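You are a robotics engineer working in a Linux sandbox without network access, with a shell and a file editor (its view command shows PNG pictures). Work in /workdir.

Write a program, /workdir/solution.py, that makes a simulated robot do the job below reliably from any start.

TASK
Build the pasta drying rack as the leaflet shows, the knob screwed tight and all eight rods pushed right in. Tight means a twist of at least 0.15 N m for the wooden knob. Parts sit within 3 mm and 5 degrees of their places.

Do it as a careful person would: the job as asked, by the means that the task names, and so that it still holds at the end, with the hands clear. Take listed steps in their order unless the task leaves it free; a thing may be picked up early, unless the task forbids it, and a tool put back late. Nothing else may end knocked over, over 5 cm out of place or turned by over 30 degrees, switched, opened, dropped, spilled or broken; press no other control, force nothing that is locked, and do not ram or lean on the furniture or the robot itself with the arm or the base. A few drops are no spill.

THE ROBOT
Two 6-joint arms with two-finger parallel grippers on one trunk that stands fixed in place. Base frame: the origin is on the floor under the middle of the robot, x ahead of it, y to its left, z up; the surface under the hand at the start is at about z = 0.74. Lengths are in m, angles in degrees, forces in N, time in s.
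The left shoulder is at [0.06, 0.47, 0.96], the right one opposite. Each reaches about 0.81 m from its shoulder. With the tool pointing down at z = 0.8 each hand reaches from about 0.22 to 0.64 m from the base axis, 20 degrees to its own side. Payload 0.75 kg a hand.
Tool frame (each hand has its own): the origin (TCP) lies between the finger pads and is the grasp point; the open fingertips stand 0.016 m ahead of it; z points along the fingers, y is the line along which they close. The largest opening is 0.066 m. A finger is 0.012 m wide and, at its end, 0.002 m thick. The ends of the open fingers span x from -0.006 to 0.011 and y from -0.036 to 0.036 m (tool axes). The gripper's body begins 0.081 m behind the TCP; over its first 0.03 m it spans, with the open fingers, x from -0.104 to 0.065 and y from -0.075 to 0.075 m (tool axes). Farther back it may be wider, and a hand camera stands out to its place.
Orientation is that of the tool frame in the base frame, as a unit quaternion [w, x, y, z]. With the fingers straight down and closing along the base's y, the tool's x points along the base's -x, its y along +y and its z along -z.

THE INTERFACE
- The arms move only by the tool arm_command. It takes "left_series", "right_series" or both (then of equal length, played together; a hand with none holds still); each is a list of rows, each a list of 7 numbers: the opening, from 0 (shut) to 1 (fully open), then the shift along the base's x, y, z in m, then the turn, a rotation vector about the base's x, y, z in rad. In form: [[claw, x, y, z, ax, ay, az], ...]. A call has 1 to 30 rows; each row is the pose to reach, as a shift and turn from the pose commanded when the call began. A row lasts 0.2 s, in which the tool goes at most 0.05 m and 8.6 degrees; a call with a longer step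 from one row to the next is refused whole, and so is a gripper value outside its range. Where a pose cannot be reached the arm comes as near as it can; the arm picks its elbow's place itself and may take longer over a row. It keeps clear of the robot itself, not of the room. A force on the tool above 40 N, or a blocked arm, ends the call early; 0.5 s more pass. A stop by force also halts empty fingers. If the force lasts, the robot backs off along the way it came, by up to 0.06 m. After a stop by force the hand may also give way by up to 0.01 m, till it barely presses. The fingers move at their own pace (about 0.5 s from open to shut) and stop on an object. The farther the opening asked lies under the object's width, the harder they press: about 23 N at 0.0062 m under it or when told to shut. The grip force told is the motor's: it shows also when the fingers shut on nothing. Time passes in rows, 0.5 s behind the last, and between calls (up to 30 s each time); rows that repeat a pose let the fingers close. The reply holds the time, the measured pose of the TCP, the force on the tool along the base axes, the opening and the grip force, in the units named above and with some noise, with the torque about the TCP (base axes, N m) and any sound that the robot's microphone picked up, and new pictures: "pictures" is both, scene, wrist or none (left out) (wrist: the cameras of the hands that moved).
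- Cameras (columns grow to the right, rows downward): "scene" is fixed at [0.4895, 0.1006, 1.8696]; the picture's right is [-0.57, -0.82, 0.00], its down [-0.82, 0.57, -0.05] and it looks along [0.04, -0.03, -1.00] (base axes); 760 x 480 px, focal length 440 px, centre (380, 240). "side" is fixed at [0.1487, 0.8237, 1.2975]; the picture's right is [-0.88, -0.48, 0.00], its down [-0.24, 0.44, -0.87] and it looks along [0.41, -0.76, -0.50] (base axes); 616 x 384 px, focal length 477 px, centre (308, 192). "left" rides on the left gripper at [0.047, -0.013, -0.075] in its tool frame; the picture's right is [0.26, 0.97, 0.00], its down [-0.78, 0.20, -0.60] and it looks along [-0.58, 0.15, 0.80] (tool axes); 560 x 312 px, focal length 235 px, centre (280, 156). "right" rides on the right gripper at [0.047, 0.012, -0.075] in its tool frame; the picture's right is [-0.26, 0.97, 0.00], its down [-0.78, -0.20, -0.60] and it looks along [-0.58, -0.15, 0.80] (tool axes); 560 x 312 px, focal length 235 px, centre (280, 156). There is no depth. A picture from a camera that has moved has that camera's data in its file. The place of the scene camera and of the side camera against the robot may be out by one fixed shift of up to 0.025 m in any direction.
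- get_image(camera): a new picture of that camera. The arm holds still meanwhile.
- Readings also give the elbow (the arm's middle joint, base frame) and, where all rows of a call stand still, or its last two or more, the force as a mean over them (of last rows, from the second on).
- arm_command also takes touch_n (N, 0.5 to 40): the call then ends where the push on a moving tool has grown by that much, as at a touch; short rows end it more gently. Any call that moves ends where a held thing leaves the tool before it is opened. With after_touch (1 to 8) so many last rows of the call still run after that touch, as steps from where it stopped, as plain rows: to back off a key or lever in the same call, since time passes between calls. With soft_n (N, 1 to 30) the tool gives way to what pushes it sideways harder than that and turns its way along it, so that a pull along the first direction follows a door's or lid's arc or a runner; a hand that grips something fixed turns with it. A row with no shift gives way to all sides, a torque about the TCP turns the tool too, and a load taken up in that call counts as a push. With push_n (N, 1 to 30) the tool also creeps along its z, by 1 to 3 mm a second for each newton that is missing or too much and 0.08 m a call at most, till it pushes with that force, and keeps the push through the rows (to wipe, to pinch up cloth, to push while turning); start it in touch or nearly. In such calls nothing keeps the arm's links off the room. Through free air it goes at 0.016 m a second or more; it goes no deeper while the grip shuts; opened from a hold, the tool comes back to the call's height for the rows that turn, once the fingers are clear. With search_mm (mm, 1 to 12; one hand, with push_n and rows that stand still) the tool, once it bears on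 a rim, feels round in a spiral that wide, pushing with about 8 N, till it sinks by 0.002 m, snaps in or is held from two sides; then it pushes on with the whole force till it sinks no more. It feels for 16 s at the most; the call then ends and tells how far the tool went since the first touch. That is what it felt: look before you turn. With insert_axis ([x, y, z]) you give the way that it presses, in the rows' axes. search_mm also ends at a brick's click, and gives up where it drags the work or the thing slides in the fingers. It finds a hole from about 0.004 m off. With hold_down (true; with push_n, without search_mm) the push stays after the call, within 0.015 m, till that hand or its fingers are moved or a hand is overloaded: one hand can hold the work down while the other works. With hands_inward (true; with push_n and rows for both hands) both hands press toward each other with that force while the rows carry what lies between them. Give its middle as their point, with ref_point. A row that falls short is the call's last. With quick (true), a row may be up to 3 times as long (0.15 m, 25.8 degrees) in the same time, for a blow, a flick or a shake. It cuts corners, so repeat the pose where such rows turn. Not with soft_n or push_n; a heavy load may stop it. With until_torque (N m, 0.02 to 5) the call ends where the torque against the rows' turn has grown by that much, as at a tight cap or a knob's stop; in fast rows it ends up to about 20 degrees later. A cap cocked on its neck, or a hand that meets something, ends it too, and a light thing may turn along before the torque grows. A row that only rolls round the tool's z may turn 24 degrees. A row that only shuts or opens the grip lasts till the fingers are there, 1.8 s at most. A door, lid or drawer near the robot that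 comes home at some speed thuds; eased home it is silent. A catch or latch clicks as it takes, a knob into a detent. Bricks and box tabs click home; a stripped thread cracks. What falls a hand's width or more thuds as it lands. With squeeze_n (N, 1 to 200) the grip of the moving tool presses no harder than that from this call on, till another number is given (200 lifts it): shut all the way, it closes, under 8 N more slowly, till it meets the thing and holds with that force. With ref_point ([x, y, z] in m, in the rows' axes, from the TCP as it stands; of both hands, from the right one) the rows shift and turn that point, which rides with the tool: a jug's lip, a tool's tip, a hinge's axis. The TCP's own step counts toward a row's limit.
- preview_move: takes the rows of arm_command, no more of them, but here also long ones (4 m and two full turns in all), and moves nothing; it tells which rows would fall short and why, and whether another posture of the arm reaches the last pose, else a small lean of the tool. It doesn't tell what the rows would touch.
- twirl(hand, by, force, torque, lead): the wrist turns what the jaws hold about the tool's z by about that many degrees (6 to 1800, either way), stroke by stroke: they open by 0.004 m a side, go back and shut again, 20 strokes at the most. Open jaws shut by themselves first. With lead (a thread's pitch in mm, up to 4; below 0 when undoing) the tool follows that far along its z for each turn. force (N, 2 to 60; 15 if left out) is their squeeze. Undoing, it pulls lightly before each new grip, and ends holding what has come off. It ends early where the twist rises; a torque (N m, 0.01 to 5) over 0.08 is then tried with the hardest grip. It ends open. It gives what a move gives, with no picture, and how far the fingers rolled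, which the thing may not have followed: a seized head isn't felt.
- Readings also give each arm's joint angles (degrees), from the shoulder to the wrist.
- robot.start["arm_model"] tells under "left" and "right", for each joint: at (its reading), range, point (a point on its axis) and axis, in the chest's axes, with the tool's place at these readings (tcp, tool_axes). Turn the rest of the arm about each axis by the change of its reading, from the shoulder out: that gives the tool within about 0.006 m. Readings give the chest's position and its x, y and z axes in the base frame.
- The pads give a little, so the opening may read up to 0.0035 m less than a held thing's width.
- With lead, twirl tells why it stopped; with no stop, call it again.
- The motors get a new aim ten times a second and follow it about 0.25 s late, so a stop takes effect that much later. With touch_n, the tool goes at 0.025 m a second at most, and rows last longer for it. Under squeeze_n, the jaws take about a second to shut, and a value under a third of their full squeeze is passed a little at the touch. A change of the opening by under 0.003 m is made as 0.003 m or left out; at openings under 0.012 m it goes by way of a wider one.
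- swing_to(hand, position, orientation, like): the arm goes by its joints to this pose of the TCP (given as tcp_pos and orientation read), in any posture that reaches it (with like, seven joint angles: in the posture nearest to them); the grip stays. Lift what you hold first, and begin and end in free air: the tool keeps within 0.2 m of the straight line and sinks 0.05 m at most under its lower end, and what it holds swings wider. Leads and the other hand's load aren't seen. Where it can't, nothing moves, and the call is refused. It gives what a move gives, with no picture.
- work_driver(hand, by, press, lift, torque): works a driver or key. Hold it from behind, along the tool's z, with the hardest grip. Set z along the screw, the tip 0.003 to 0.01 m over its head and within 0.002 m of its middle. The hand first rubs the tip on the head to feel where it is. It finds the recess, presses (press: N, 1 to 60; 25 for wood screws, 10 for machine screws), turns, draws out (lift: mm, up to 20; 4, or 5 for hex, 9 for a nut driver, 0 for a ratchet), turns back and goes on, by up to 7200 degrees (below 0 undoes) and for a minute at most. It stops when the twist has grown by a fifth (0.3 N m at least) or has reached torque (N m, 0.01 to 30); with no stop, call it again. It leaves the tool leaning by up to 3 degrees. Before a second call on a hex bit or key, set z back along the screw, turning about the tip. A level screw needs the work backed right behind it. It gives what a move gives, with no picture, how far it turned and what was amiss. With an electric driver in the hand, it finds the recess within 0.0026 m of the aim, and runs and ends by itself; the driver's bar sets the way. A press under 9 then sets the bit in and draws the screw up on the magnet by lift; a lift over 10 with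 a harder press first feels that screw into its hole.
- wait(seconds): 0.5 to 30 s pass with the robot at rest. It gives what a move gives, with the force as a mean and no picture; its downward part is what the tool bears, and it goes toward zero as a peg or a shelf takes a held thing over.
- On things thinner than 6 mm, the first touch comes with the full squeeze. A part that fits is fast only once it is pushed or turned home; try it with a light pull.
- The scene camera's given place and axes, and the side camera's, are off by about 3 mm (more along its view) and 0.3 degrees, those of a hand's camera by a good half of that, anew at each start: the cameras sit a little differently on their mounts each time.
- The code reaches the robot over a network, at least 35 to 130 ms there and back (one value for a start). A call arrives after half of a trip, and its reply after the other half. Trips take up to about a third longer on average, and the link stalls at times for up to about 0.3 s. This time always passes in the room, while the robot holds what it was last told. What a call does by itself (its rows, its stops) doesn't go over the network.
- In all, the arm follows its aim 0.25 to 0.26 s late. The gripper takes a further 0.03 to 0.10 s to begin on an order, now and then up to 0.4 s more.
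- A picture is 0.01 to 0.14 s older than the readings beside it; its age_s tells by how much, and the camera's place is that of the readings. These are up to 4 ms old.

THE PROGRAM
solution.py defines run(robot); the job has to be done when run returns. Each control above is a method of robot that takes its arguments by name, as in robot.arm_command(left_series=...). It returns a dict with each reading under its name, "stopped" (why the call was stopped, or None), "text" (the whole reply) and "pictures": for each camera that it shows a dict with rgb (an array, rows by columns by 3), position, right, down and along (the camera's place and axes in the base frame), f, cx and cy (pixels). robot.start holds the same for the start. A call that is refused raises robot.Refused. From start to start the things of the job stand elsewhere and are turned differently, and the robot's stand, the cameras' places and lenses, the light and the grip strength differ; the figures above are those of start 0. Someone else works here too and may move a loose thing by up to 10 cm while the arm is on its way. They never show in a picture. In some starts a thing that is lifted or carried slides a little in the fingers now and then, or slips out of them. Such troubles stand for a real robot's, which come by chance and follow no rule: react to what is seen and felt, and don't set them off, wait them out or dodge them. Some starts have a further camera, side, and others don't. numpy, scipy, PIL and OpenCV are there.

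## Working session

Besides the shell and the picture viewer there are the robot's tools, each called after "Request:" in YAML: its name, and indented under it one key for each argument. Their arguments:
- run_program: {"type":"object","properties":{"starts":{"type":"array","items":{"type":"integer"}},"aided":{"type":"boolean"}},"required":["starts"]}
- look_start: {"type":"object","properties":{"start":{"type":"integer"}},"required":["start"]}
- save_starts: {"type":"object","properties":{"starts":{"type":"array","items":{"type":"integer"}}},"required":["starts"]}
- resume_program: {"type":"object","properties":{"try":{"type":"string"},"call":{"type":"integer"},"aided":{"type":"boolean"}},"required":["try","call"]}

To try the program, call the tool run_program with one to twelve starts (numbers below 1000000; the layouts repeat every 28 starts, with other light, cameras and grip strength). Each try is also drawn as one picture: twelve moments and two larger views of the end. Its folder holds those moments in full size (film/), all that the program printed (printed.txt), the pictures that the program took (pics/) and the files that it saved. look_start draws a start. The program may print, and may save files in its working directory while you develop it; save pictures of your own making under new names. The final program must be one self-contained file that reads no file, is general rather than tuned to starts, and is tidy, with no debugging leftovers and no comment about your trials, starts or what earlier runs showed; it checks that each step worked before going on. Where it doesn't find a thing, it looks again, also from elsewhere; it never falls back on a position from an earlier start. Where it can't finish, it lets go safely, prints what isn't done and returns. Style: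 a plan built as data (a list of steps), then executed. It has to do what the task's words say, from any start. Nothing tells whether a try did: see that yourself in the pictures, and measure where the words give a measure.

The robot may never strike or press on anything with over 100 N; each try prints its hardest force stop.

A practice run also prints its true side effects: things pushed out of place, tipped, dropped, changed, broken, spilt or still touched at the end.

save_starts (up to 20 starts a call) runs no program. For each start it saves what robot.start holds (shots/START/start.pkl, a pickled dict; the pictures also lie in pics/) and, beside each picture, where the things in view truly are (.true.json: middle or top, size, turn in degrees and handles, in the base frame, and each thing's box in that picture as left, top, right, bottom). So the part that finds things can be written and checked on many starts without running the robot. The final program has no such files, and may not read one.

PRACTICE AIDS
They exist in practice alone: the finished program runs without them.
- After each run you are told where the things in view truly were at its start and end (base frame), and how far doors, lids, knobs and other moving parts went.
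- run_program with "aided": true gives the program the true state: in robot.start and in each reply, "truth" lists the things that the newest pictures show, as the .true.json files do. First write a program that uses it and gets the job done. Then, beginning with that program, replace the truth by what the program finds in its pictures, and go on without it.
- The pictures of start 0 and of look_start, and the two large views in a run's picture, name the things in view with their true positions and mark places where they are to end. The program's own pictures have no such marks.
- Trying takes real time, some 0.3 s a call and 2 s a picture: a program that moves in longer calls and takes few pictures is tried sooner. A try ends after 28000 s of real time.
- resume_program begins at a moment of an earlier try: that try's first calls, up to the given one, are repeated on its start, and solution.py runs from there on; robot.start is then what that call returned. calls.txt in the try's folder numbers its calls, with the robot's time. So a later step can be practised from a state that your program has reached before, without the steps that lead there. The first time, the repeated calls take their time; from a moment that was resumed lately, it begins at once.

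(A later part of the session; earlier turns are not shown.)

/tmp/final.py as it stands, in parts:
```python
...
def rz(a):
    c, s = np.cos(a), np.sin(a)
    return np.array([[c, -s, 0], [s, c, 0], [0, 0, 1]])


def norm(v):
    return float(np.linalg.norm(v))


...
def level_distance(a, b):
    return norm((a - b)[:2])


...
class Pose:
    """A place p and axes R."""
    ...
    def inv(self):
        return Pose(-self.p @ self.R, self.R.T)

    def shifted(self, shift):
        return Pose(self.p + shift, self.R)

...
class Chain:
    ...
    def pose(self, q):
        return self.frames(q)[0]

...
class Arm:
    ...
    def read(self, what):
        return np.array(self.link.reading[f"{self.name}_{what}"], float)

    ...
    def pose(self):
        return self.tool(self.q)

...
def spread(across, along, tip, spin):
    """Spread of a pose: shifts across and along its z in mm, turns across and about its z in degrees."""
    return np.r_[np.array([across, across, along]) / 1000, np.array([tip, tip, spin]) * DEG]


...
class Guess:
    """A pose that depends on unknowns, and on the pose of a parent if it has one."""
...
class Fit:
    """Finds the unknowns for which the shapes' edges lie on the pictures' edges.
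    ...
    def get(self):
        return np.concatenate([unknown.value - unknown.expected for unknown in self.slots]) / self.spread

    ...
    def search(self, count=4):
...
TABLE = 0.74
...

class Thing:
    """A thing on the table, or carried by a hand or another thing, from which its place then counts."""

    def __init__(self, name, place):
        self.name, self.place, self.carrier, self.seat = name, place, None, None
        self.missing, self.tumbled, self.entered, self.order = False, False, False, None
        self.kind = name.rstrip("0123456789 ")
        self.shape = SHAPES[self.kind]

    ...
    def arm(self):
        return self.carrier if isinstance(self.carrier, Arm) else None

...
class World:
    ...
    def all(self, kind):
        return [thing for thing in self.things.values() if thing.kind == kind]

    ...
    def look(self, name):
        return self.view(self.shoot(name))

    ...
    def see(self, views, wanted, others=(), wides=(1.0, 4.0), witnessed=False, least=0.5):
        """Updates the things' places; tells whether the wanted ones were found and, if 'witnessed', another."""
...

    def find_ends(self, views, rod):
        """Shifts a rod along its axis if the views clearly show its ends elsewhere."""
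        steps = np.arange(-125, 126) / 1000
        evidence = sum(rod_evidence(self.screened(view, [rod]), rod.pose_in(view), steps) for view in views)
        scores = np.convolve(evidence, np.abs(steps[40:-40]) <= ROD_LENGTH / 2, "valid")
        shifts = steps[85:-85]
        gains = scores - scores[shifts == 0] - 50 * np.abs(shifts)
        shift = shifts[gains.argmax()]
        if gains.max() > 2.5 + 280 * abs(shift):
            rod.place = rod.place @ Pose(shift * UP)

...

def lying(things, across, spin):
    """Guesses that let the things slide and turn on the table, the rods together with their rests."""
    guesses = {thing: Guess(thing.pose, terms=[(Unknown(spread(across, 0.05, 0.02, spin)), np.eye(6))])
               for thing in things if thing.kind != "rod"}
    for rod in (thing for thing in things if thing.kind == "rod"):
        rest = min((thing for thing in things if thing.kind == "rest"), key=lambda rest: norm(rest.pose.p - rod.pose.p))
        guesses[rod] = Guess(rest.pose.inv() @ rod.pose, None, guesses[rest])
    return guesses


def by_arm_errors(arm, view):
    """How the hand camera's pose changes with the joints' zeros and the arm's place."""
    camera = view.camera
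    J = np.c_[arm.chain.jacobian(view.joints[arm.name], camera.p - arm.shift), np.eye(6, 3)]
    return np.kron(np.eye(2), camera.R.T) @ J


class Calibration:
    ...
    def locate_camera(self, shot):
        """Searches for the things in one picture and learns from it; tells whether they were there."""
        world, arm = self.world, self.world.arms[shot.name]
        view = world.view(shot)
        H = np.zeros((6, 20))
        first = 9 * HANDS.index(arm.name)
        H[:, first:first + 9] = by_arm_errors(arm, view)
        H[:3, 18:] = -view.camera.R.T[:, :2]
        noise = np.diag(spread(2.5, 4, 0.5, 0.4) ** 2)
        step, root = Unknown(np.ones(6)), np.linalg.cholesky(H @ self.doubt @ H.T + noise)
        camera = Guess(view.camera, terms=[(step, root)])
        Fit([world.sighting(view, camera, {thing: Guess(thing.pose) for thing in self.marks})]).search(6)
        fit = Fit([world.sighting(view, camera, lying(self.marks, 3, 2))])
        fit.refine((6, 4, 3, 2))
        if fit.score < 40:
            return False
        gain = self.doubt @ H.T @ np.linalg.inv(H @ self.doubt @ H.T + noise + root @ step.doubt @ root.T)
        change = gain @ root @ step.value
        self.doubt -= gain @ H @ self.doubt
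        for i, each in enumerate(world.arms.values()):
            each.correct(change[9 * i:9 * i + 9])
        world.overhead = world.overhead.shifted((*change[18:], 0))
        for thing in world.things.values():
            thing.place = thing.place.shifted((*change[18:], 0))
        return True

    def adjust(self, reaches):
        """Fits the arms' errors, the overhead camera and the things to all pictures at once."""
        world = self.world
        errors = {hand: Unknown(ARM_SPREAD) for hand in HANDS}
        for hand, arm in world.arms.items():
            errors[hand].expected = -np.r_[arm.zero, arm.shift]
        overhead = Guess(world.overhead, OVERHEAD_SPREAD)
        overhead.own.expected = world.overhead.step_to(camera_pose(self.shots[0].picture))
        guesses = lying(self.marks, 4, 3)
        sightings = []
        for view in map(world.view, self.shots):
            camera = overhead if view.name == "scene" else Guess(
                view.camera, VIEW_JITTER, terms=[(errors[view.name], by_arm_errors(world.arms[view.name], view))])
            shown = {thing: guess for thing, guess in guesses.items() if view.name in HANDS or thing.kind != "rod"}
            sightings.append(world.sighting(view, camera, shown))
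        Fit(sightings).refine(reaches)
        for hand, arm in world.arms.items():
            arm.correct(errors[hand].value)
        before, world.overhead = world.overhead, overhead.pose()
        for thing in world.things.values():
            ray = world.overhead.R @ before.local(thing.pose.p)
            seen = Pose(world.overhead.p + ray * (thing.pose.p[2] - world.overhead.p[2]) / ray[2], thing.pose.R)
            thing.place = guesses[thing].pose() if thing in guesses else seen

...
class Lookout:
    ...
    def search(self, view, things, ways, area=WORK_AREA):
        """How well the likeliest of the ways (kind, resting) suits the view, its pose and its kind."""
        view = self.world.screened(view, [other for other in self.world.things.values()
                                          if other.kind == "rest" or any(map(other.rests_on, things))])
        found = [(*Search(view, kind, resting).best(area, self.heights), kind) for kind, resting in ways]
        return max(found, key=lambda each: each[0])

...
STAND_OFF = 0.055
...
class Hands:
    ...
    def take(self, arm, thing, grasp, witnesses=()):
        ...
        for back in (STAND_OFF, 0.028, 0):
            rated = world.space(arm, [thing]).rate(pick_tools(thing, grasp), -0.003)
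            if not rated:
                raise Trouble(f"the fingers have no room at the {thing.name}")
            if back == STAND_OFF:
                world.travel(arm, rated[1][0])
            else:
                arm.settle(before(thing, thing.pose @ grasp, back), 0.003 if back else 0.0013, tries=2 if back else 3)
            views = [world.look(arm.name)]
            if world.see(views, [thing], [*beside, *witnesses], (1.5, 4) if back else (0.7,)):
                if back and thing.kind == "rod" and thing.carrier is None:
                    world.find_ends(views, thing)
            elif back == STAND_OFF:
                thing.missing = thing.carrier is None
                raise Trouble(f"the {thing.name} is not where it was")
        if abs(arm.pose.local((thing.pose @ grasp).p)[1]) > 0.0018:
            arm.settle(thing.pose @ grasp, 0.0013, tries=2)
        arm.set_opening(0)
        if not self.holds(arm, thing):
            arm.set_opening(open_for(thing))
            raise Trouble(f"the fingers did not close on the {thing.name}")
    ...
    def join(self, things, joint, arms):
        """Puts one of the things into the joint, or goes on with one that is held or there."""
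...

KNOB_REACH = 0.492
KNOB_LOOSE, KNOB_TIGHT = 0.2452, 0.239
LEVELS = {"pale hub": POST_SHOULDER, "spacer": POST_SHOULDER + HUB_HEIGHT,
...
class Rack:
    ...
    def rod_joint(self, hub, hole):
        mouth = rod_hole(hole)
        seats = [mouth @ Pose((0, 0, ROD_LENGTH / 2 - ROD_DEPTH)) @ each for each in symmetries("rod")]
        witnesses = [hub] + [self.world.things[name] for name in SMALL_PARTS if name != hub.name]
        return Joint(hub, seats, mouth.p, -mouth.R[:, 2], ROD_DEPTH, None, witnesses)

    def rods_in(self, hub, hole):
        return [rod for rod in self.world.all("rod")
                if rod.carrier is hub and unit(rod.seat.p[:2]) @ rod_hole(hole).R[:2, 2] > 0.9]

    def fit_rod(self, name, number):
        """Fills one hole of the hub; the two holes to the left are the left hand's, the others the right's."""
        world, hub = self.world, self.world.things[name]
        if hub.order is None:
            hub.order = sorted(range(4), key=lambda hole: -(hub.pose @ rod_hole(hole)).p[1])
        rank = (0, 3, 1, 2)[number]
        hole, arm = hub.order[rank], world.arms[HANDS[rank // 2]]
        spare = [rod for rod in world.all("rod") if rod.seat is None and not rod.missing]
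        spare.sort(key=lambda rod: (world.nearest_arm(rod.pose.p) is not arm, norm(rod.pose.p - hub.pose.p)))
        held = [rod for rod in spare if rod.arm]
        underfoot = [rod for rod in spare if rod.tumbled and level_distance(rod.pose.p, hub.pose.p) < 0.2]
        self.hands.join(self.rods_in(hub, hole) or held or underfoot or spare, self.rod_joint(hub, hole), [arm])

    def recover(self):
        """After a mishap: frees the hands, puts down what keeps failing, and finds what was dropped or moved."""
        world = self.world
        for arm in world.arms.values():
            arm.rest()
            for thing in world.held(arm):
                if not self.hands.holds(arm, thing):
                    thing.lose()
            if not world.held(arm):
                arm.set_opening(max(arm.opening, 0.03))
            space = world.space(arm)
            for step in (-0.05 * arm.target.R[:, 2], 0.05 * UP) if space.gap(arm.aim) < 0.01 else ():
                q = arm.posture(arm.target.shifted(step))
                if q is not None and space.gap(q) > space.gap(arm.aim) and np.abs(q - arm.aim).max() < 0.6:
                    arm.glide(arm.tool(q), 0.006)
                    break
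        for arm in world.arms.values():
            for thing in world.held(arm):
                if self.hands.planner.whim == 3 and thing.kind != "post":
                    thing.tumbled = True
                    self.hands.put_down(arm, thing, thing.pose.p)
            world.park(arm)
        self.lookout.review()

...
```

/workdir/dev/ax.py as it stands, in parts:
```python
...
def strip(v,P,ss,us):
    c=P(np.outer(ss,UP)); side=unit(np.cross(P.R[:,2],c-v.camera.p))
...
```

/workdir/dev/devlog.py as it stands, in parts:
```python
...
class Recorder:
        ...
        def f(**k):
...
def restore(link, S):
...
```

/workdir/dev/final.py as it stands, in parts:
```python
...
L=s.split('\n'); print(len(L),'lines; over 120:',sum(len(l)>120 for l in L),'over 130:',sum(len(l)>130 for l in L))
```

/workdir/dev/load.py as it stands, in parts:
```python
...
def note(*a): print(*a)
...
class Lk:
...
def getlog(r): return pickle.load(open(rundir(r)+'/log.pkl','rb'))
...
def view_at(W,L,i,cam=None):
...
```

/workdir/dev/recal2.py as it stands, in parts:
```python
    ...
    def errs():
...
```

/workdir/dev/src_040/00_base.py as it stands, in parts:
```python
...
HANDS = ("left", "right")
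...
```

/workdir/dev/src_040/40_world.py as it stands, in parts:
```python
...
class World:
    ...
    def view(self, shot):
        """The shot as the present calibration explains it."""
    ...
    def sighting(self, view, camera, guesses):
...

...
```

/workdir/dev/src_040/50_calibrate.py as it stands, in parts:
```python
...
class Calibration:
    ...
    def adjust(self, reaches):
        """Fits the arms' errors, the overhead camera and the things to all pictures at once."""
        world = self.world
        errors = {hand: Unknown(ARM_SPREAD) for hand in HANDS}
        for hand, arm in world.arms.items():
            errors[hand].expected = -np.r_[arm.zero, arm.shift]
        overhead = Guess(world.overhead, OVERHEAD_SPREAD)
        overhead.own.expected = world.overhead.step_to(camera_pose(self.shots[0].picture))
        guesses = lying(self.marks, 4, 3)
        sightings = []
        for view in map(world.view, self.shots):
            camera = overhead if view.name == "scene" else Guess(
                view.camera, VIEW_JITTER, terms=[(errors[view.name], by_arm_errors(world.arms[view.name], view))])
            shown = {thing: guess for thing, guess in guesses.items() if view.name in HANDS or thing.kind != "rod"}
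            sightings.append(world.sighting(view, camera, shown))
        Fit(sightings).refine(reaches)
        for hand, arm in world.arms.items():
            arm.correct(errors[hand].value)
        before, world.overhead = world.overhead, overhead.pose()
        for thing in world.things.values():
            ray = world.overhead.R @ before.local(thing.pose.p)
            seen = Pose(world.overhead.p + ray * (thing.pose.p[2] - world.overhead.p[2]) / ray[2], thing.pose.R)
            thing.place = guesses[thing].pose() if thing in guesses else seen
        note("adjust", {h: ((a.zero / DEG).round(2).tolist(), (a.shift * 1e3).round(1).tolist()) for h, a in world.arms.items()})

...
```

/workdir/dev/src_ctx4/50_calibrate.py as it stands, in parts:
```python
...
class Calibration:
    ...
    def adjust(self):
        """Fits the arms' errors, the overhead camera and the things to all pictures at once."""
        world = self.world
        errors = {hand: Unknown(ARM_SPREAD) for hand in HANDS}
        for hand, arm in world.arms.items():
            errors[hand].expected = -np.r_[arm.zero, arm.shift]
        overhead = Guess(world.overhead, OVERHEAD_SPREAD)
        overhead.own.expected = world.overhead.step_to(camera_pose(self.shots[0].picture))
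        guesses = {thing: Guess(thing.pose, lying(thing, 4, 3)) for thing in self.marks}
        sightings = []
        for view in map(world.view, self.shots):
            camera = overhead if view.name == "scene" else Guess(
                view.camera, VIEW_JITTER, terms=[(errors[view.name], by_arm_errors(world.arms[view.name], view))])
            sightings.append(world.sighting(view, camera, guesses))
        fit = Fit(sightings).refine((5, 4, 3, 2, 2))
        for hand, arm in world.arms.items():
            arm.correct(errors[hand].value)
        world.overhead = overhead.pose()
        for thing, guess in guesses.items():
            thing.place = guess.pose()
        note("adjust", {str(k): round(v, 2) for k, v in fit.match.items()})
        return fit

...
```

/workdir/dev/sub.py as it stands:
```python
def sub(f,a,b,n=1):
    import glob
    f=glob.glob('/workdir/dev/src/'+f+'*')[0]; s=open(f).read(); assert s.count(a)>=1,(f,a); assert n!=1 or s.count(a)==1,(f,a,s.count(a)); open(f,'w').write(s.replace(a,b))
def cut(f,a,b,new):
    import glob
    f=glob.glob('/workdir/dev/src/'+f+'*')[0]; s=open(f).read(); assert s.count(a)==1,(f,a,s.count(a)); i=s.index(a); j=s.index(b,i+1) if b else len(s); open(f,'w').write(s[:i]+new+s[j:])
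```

```bash
cd /workdir/dev; cat > /tmp/e5.py <<'E'
from sub import *
sub('50','''            shown = {thing: guess for thing, guess in guesses.items() if view.name in HANDS or thing.kind != "rod"}
            sightings.append(world.sighting(view, camera, shown))''','''            sightings.append(world.sighting(view, camera, guesses))''')
E
PYTHONPATH=. python3 /tmp/e5.py; cd ..; export OMP_NUM_THREADS=1; (timeout 570 python3 dev/recal2.py '' 036 037 038_start26[0-5] > /tmp/r0.txt 2>&1 &) ; timeout 570 python3 dev/recal2.py '' 038_start26[6-9] 038_start27 039 040 > /tmp/r1.txt 2>&1; sleep 5; cat /tmp/r0.txt /tmp/r1.txt | python3 -c "
import sys,re,numpy as np
n=0
for l in sys.stdin:
    g=re.findall(r'\[(.*?)\]',l)
    if not g: print(l.strip()); continue
    a=np.array([[float(x) for x in s.split()] for s in g]); n+=1
    if np.abs(a[-1]).max()>1.5 or np.abs(a[0,1::2]).max()>6 or float(l.split('med')[1])>1.2: print(l.strip())
print(n)"
```

```text
243 [-2.1 -2.8  1.9 -3.6] [ 1.2  1.1  0.9 -0.5] [ 1.3  1.2  1.  -0.7] [ 1.5  1.3  1.1 -0.7] med 1.9
245 [ 3.7 -1.  -2.1  6.4] [ 0.7  0.4 -1.3  1.4] [ 0.5 -0.3 -0.2  0.2] [ 0.1 -0.4 -0.   0.2] med 0.3
247 [ 3.2  0.5 16.3 -3.9] [ 0.9  0.  13.   0.2] [-0.  -0.4 10.8 -0. ] [-0.2 -0.7  7.3 -0.2] med 0.5
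270 [ 0.4  2.6 17.4  3.8] [-0.8 -0.3 14.6  0.6] [0.  0.1 9.9 0.1] [ 0.3  0.2  6.8 -0. ] med 0.4
272 [ 2.3 -1.  -1.4 -4.2] [-0.3  0.   0.3  0.3] [ 0.9  1.2  1.4 -0.3] [ 1.4  1.7  1.8 -0.5] med 1.9
273 [-0.  -1.6  2.7  6.5] [ 0.5  0.  -1.   1.7] [ 0.4  0.2 -0.5  0.7] [ 0.3  0.2 -0.3  0.7] med 0.6
274 [ 3.7 -2.5  5.2  4.8] [ 3.7  0.2 -0.1  1.5] [3.1 0.2 0.1 0.9] [2.7 0.1 0.2 0.8] med 1.1
275 [-3.3  1.7  1.7 -4.3] [-2.2 -1.8  2.1 -1.3] [-2.2 -1.5  0.8 -1.3] [-2.2 -1.4  0.7 -1.2] med 0.7
34
```

```bash
cd /workdir; cat dev/dry.py; cat dev/dry3.py; grep -n 'def restore' -A28 dev/devlog.py
```

```text
# dry.py a b : whole plan with an ideal robot and perfect perception
exec(open('/workdir/dev/load.py').read())
import types
VERB=len(sys.argv)>3
N=[]; VT=float(os.environ.get('VT',7))
def note(*a):
    N.append(a)
    if VERB and a[0] not in('settle','misfit','enter','pushed','turn','closed','shortfall','dragged','inspect','entered'): print('   ',*a)
def keep_fit(*a): pass
def checkpoint(*a): pass
def servo_log(*a): pass
def truth_of(*a): return None
Chain.slack=lambda s,q:(np.zeros(6),np.zeros(6))
STIFFNESS=np.full(6,1e9)
class Fake:
    class Refused(Exception): pass
    def __init__(s,st):
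        s.start=dict(st); s.r=dict(st); s.t=0; s.calls=0; s.pics=0; s.turned=0
        s.ch={h:Chain(st,h) for h in HANDS}; s.q={h:np.array(st[h+'_joint angles'])[MOVING_JOINTS]*DEG for h in HANDS}; s.g={h:1. for h in HANDS}
    def reply(s,dt):
        s.t+=dt+.6; s.calls+=1; r={'stopped':None,'time_s':s.t}
        for h in HANDS:
            r[h+'_joint angles']=np.insert(s.q[h]/DEG,2,0); r[h+'_tcp_pos']=s.ch[h].pose(s.q[h]).p
            r[h+'_moment']=[0,0,.3 if s.turned>7*2*np.pi else 0]
        return r
    def arm_command(s,**k):
        h=[h for h in HANDS if h+'_series' in k][0]; rows=np.array(k[h+'_series']); P=s.ch[h].pose(s.q[h]); q0=s.q[h]
        for row in rows:
            q=s.ch[h].posture(Pose(P.p+row[1:4],turn(row[4:])@P.R))
            if q is None or np.abs(q-s.q[h]).max()>1: print('BAD ROW',h,s.q[h]/DEG,q); q=s.q[h] if q is None else q
            s.q[h]=q
        if s.g[h]==0 and np.abs(q0-s.q[h])[:5].max()<.01 and s.W.things['knob'].carrier is s.W.things['post']: s.turned+=abs(q0[5]-s.q[h][5])
        r=s.reply(.2*len(rows))
        if rows[-1,0]!=s.g[h]:
            s.g[h]=rows[-1,0]; r[h+'_opening']=s.g[h]*.066
            if s.g[h]==0:
                p=s.ch[h].pose(s.q[h])((0,0,.008)); t=min((t for t in s.W.things.values() if t.kind in WIDTHS),key=lambda t:min(norm(t.pose((0,0,z))-p) for z in GRIP_POINTS[t.kind]))
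                r[h+'_opening']=WIDTHS[t.kind]-.001 if min(norm(t.pose((0,0,z))-p) for z in GRIP_POINTS[t.kind])<.025 else 0
        return r
    def swing_to(s,hand,position,orientation,like):
        s.q[hand]=np.array(like)[MOVING_JOINTS]*DEG; return s.reply(1.5)
def shoot(s,n): s.link.robot.pics+=1; return types.SimpleNamespace(name=n)
_V={}; _view=World.view
def fview(s,shot):
    if shot.name not in HANDS: return shot
    if shot.name not in _V:
        v=View(s.link.robot.start['pictures'][shot.name],s.mounts[shot.name]); v.mask_fingers(Pose(),FULL_OPENING); v.name=shot.name; _V[shot.name]=v
    v=copy.copy(_V[shot.name]); v.camera=s.arms[shot.name].pose@s.mounts[shot.name]; return v
World.find_ends=lambda *a:0; World.shoot=shoot; World.view=fview; World.gauge=lambda s,v,r:len(v)>2 or len(N)%3>0
Joint.beyond=lambda s,c:0.
def locate(s,views,things,wide=1):
    return types.SimpleNamespace(sightings=[],match={t.name:1 for t in things},seen={t.name:99 for t in things},places={t:t.seat if t.name=='knob' and t.seat and not t.arm else t.place for t in things})
World.locate=locate; Lookout.review=lambda s:None
def dry(k):
    st=pickle.load(open(f'/workdir/shots/{k}/start.pkl','rb')); F=Fake(st); W=World(Link(F)); F.W=W
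    TT={}
    for f in glob.glob(f'/workdir/shots/{k}/pics/*.true.json'):
        for t in json.load(open(f))['things']: TT[t['name'],tuple(t['centre'])]=t
    T=truth_things([t for t in TT.values() if t['name']!='leaflet'])
    def survey(s):
        W.things={n:Thing(n,P) for n,P in T.items() if n in SHAPES or n[:3] in('rod','res')}
        v=View(st['pictures']['scene'],W.overhead); W.things['leaflet']=Thing('leaflet',Search(v,'leaflet').best()[1])
        for a in W.arms.values(): a.rest(); W.park(a)
    Lookout.survey=survey; N.clear(); t0=time.process_time()
    if len(T)<17: print(k,'only',sorted(T)); return
    try: build(Rack(W),PLAN)
    except Exception: print(traceback.format_exc()[-900:])
    print(k,'cpu',round(time.process_time()-t0),'sim',round(F.t),'calls',F.calls,'pics',F.pics,'foot',W.things['foot'].pose.p[:2],[a[3] for a in N if a[0]=='drag'],[a[1] for a in N if a[0]=='shift'],'fetch',[a[1:3] for a in N if a[0]=='fetch' and a[2]>3],'vant',' '.join(str((a[2],*a[3])).replace(' ','').replace('0.','.').replace('np.float64','') for a in N if a[0]=='vantage' and (not a[3] or a[3][1]) and a[2]>VT),set(str(a[1]) for a in N if a[0]=='TROUBLE'),flush=True)
if __name__=='__main__':
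  for k in (range(int(sys.argv[1]),int(sys.argv[2])) if ',' not in sys.argv[1] else eval(sys.argv[1])): dry(k)
# dry3.py a b : the foot is moved while the post is carried
import sys; A=sys.argv[1:]; sys.argv=sys.argv[:1]; __name__='x'
exec(open('/workdir/dev/dry.py').read())
R=np.random.default_rng(int(A[0])); _align=Hands.align; ST={}
def align(s,arm,thing,*a):
    if thing.kind=='post' and not ST.get('done'):
        ST['done']=1; W=s.world; f=W.things['foot']; others=stacked(FURNITURE[1:]+bulk_of(o for o in W.things.values() if o is not f and not o.arm))
        for _ in range(200):
            P=Pose(f.pose.p+R.uniform(.05,.1)*rz(R.uniform(0,7))[:,0],rz(R.normal()*.2)@f.pose.R)
            d=min(level_distance(P.p,x.chain.shoulder) for x in W.arms.values())
            if gaps_between(stacked(placed(P,f.shape.bulk)),others).min()>.003 and (d>KNOB_REACH or R.random()<.3): break
        f.place=P; ST['info']=(P.p[:2].round(2),round(d,3),arm.name); N.clear(); raise Trouble('moved')
    return _align(s,arm,thing,*a)
Hands.align=align
def build(rack,plan):
    ST.clear()
    for title,*step in plan[:8]:
        tr=not carry_out(rack,"step",*step)
        if 'post in' in title or tr: print('  ',title[:14],ST.get('info'),[(a[1],a[3]) for a in N if a[0]=='drag'],[a[1] for a in N if a[0]=='put down'],set(str(a[1]) for a in N if a[0]=='TROUBLE')-{'moved'},'FAIL' if tr else 'ok',[(a[2],a[3][1],a[3][-1]) for a in N if a[0]=='vantage' and a[3]],flush=True)
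        if tr: break
    N.clear()
ATTEMPTS=4
for k in range(int(A[0]),int(A[1])): dry(k)
61:def restore(link, S):
62-    CALL0[0] = S['call']; link.reading.update(S['model'])
63-    W = World.__new__(World); W.link = link; W.arms = {h: Arm(link, h) for h in HANDS}; W.things = {n: Thing(n, Pose()) for n in S['things']}
64-    for o, d in [(W, S['world'])] + [(W.arms[h], S['arms'][h]) for h in HANDS] + [(W.things[n], d) for n, d in S['things'].items()]:
65-        for k, v in d.items():
66-            if k != 'arm': setattr(o, k, _unflat(v, W))
67-    return W
68-def truth_things(T):
69-    out = {}; rods = []
70-    for t in T:
71-        n = t['name']; p = np.array(t['centre']); R = rz(t['yaw'] * DEG)
72-        if n in ('rod rest', 'post holder'): continue
73-        if n == 'rod': rods.append(Pose(p, R @ rx(np.pi / 2))); continue
74-        n = {'marble foot': 'foot', 'square post': 'post', 'green spacer': 'spacer', 'wooden knob': 'knob'}.get(n, n)
75-        p[2] = .77 if n == 'post' else .74; out[n] = Pose(p, R)
76-    if 'post' in out: out['holder'] = out['post'].shifted(-.03 * UP)
77-    rods.sort(key=lambda P: -P.p[1])
78-    for i, P in enumerate(rods): out[f'rod {i+1}'] = P
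79-    for i in range(len(rods) // 4):
80-        g = rods[4 * i:4 * i + 4]; out[f'rest {i+1}'] = Pose(np.mean([P.p for P in g], 0) * (1, 1, 0) + .74 * UP, rz(heading(g[0].R[:, 2])))
81-    return out
82-def truth_of(W, name):
83-    n = {'foot': 'marble foot', 'post': 'square post', 'spacer': 'green spacer', 'knob': 'wooden knob'}.get(name, name.rstrip('0123456789 '))
84-    c = [t for t in W.link.reading.get('truth', []) if t['name'] == n]
85-    t = min(c, key=lambda t: norm(t['centre'] - W.things[name].pose.p)) if c else None
86-    return t and (t['centre'], t['yaw'], t['tilt'])
87-SERVO = []
88-def servo_log(arm, path, way, turned, free):
89-    SERVO.append((len(LOG) - 1, arm.name, free, np.array(path[-3:]), len(path), way, turned, arm.q, arm.force.copy(), arm.trim[1].copy(), arm.trim[-1].copy(), arm.zero.copy()))
```

```bash
cd /workdir/dev; cat > /tmp/e6.py <<'E'
from sub import *
cut('70','        spare.sort(key=','    def recover','''
        def urgency(rod):
            """Rods that the fitted ones would soon cover come first, then those on the hand's side."""
            away, leftward = level_distance(rod.pose.p, hub.pose.p), rod.pose.p[1] > hub.pose.p[1]
            return not rod.arm, not (rod.tumbled and away < COVERED), leftward != (arm.name == "left"), away

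        spare.sort(key=urgency)
        if spare and urgency(spare[0])[-1] < COVERED and self.hands.planner.whim < 2:
            spare = spare[:1]
        self.hands.join(self.rods_in(hub, hole) or spare, self.rod_joint(hub, hole), [arm])

''')
sub('70','KNOB_REACH = 0.492\n','KNOB_REACH, COVERED = 0.492, 0.2\n')
cut('50','def lying(things','def by_arm_errors','')
sub('50','lying(self.marks, 3, 2)','lying(self.marks, spread(3, 0.05, 0.02, 2))')
sub('50','lying(self.marks, 4, 3)','lying(self.marks, spread(4, 0.05, 0.02, 3))')
sub('40','class Thing:','''def lying(things, freedom):
    """Guesses that let the things slide and turn on the table, the rods together with their rests."""
    guesses = {thing: Guess(thing.pose, freedom) for thing in things if thing.kind != "rod"}
    rests = [thing for thing in things if thing.kind == "rest"]
    for rod in (thing for thing in things if thing.kind == "rod"):
        rest = min(rests, key=lambda rest: norm(rest.pose.p - rod.pose.p))
        guesses[rod] = Guess(rest.pose.inv() @ rod.pose, None, guesses[rest])
    return guesses


class Thing:''')
sub('40','    def find_ends(self','''    def rods_on(self, rest):
        return [rod for rod in self.all("rod") if rod.carrier is None and not rod.missing
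                and level_distance(rod.pose.p, rest.pose.p) < 0.08 and rod.pose.p[2] > TABLE + 0.013]

    def see_rest(self, view, rest):
        """Updates a rest, which slides easily, by the rods on it."""
        rods = self.rods_on(rest)
        guesses = lying([rest, *rods], spread(8, 0.8, 0.3, 2) * (0.3, 1, 1, 1, 1, 1))
        fit = Fit([self.sighting(view, Guess(view.camera), guesses)]).search()
        note("rest", rest.name, (guesses[rest].own.value / spread(1, 1, 1, 1)).round(1).tolist(), {str(k): round(v, 2) for k, v in fit.match.items()})
        if np.mean([fit.match.get(rod.name, 0) for rod in rods]) > 0.65:
            for thing, guess in guesses.items():
                thing.place = Pose((*guess.pose().p[:2], thing.pose.p[2]), rz(guesses[rest].own.value[5]) @ thing.pose.R)

    def find_ends(self''')
sub('65','''            views = [world.look(arm.name)]
            if world.see(views, [thing], [*beside''','''            views = [world.look(arm.name)]
            for rest in world.all("rest"):
                if back == STAND_OFF and thing in world.rods_on(rest):
                    world.see_rest(views[0], rest)
            if world.see(views, [thing], [*beside''')
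E
PYTHONPATH=. python3 /tmp/e6.py; cd ..; python3 dev/final.py /tmp/final.py; cat > /tmp/c.py <<'E'
exec(open('/workdir/dev/load.py').read())
def keep_fit(*a): pass
np.set_printoptions(precision=1,suppress=True)
R=np.random.default_rng(0)
# group fit at every first look at a rod on a rest, from a displaced start
for run in sys.argv[1:]:
  for d in sorted(glob.glob(f'/workdir/runs/{run}*')):
    run=d.split('/')[-1]
    S=pickle.load(open(d+'/states.pkl','rb')); L=getlog(run); txt=open(d+'/notes.txt').read(); out=[]
    for m in re.finditer(r'\[(\d+)\] fetch (rod \d)[^\n]*\n(?:[^\n]*\n)*?\[(\d+)\] locate \[.(left|right)',txt):
        c,name,i=int(m[1]),m[2],int(m[3])
        if c not in S: continue
        W=restore(Lk(L[0][2]),{**S[c],'call':c}); v=view_at(W,L,i); rod=W.things[name]
        rest=[r for r in W.all('rest') if rod in W.rods_on(r)]
        if not rest: continue
        rest=rest[0]; note=lambda *a:None
        W.see_rest(v,rest); ref=rod.pose; errs=[]
        for dy in (-.014,.011):
            keep={t:t.place for t in [rest,*W.rods_on(rest)]}
            for t in keep: t.place=t.place.shifted(dy*rest.pose.R[:,1])
            W.see_rest(v,rest); errs.append((rod.pose.p-ref.p)@rest.pose.R[:,1]*1e3)
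            for t in keep: t.place=keep[t]
        T=min((np.array(t['centre']) for t in L[i][2]['truth'] if t['name']=='rod'),key=lambda p:norm(p-ref.p))
        out.append('%d:%.0f(%.0f %.0f)'%(len(W.rods_on(rest)),(ref.p-T)@rest.pose.R[:,1]*1e3,*errs))
    print(run[-3:],*out,flush=True)
E
sed -i '1i import re' /tmp/c.py; export OMP_NUM_THREADS=1; (python3 /tmp/c.py 040 > /tmp/r0.txt 2>&1 &); python3 /tmp/c.py 039; sleep 5; cat /tmp/r0.txt
```

```text
unused top []
unused review {'places'}
unused put_down {'place'}
unused shift {'place'}
unused attrs set()
2603 lines; over 120: 1 over 130: 0
272 4:-1(-0 0) 4:2(0 0) 3:-2(-0 0) 3:2(0 0) 2:-1(-0 -0) 2:1(0 0) 1:-2(-0 0) 1:2(0 0)
273 4:-5(-0 0) 4:3(-0 0) 3:-5(-0 -0) 3:3(-0 -0) 2:-5(-0 0) 2:1(-14 11) 1:-5(-0 0) 1:2(0 0)
274 4:-3(0 0) 4:-1(-0 0) 3:-4(-0 0) 3:-0(-0 0) 2:-4(-0 0) 2:-1(-0 0) 1:-4(-0 0) 1:-0(-0 0)
275 4:3(-0 0) 4:3(-0 -0) 3:2(-0 0) 3:3(-0 0) 2:2(-0 0) 2:2(-0 -0) 1:2(0 0) 1:2(-0 0)
276 4:-3(0 0) 4:2(-0 0) 3:-3(-0 0) 3:1(-0 0) 2:-1(-0 0) 2:1(-0 0) 1:-1(-0 0) 1:1(-0 0)
277 4:-5(-0 0) 4:6(-0 -0) 3:-5(-0 0) 3:3(-0 0) 2:-7(-14 11) 2:3(0 0) 1:-4(0 0) 1:3(-12 0)
278 4:-1(0 0) 4:-1(0 0) 3:-1(0 0) 3:-1(-0 0) 2:-0(0 0) 2:-1(0 0) 1:-1(0 0) 1:-1(0 0)
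279 4:-0(-0 -0) 4:0(-0 0) 3:0(-0 0) 3:0(-0 0) 2:-1(-0 -0) 2:-0(0 0) 1:-2(0 0) 1:-1(-0 0)
280 4:3(-0 0) 4:2(-0 -0) 3:3(-0 0) 3:3(-0 0) 2:3(-0 0) 2:2(-0 -0) 1:2(-0 0) 1:5(0 12)
281 4:-1(-0 0) 4:1(-0 0) 3:0(-0 0) 3:2(-0 -0) 2:-0(0 0) 2:1(-0 0) 1:0(0 0) 1:1(-0 12)
282 4:-3(-0 0) 4:1(0 0) 3:-3(0 0) 3:2(0 0) 2:-4(0 0) 2:3(-0 0) 1:-3(0 0) 1:1(-12 -0)
283 4:0(0 0) 4:1(-0 -0) 3:-0(-0 0) 3:0(-0 -0) 2:1(-0 -0) 2:1(-0 -0) 1:0(-0 -0) 1:1(-0 -0)
284 4:-3(-0 0) 4:-3(-0 0) 3:-2(-0 0) 3:-2(-0 0) 2:-2(-0 0) 2:-2(-0 0) 1:-2(-0 0) 1:-2(0 0)
285 4:-3(-0 0) 4:-2(-0 0) 3:-2(-0 0) 3:-2(-0 0) 2:-2(-0 0) 2:-3(0 0) 1:-4(-0 -0) 1:-3(0 0)
286 4:-1(-0 0) 4:-1(-0 0) 3:-1(0 0) 3:-1(0 0) 2:-1(-0 0) 2:-1(-0 0) 1:-2(-0 -0) 1:-1(-0 0)
287 4:6(-0 0) 4:-2(-0 0) 3:6(-0 0) 3:-1(0 0) 2:5(-0 0) 2:-2(-0 -0) 1:5(-0 -0) 1:-2(-0 -0)
288 4:1(-0 -0) 4:-0(-0 -0) 3:1(-0 -0) 2:1(-0 -0) 1:1(-0 0)
289 4:1(-0 0) 4:1(-0 0) 3:0(-0 0) 3:0(-0 0) 2:-1(0 0) 2:1(-0 0) 1:-1(0 0) 1:0(-0 0)
290 4:2(0 0) 4:-1(-0 0) 3:-0(-0 0) 3:-1(0 -0) 2:-0(-0 -0) 2:-1(-0 -0) 1:-0(-0 -0) 1:-1(-0 -0)
291 4:-0(-0 0) 4:2(0 0) 3:-1(-0 -0) 3:1(-0 0) 2:-1(-0 -0) 2:2(-0 -0) 1:-0(-0 0)
292 4:0(-0 -0) 4:-1(-0 0) 3:1(-0 0) 3:-1(-0 0) 2:1(0 0) 2:-2(-0 -0) 1:1(-0 -0) 1:-1(-0 0)
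293 4:2(-0 0) 4:1(-0 0) 3:1(-0 0) 3:1(-0 -0) 2:1(-0 0) 2:1(-0 -0) 1:0(-0 0)
294 4:3(-0 0) 4:2(-0 0) 3:3(-0 0) 3:2(-0 0) 2:3(0 0) 2:3(-0 0) 1:2(0 0) 1:3(-0 -0)
295 4:-3(-0 0) 4:-2(-0 0) 3:-3(-0 0) 3:-3(-0 0) 2:-3(-0 0) 2:-2(-0 0) 1:-3(-0 0) 1:-3(0 0)
```

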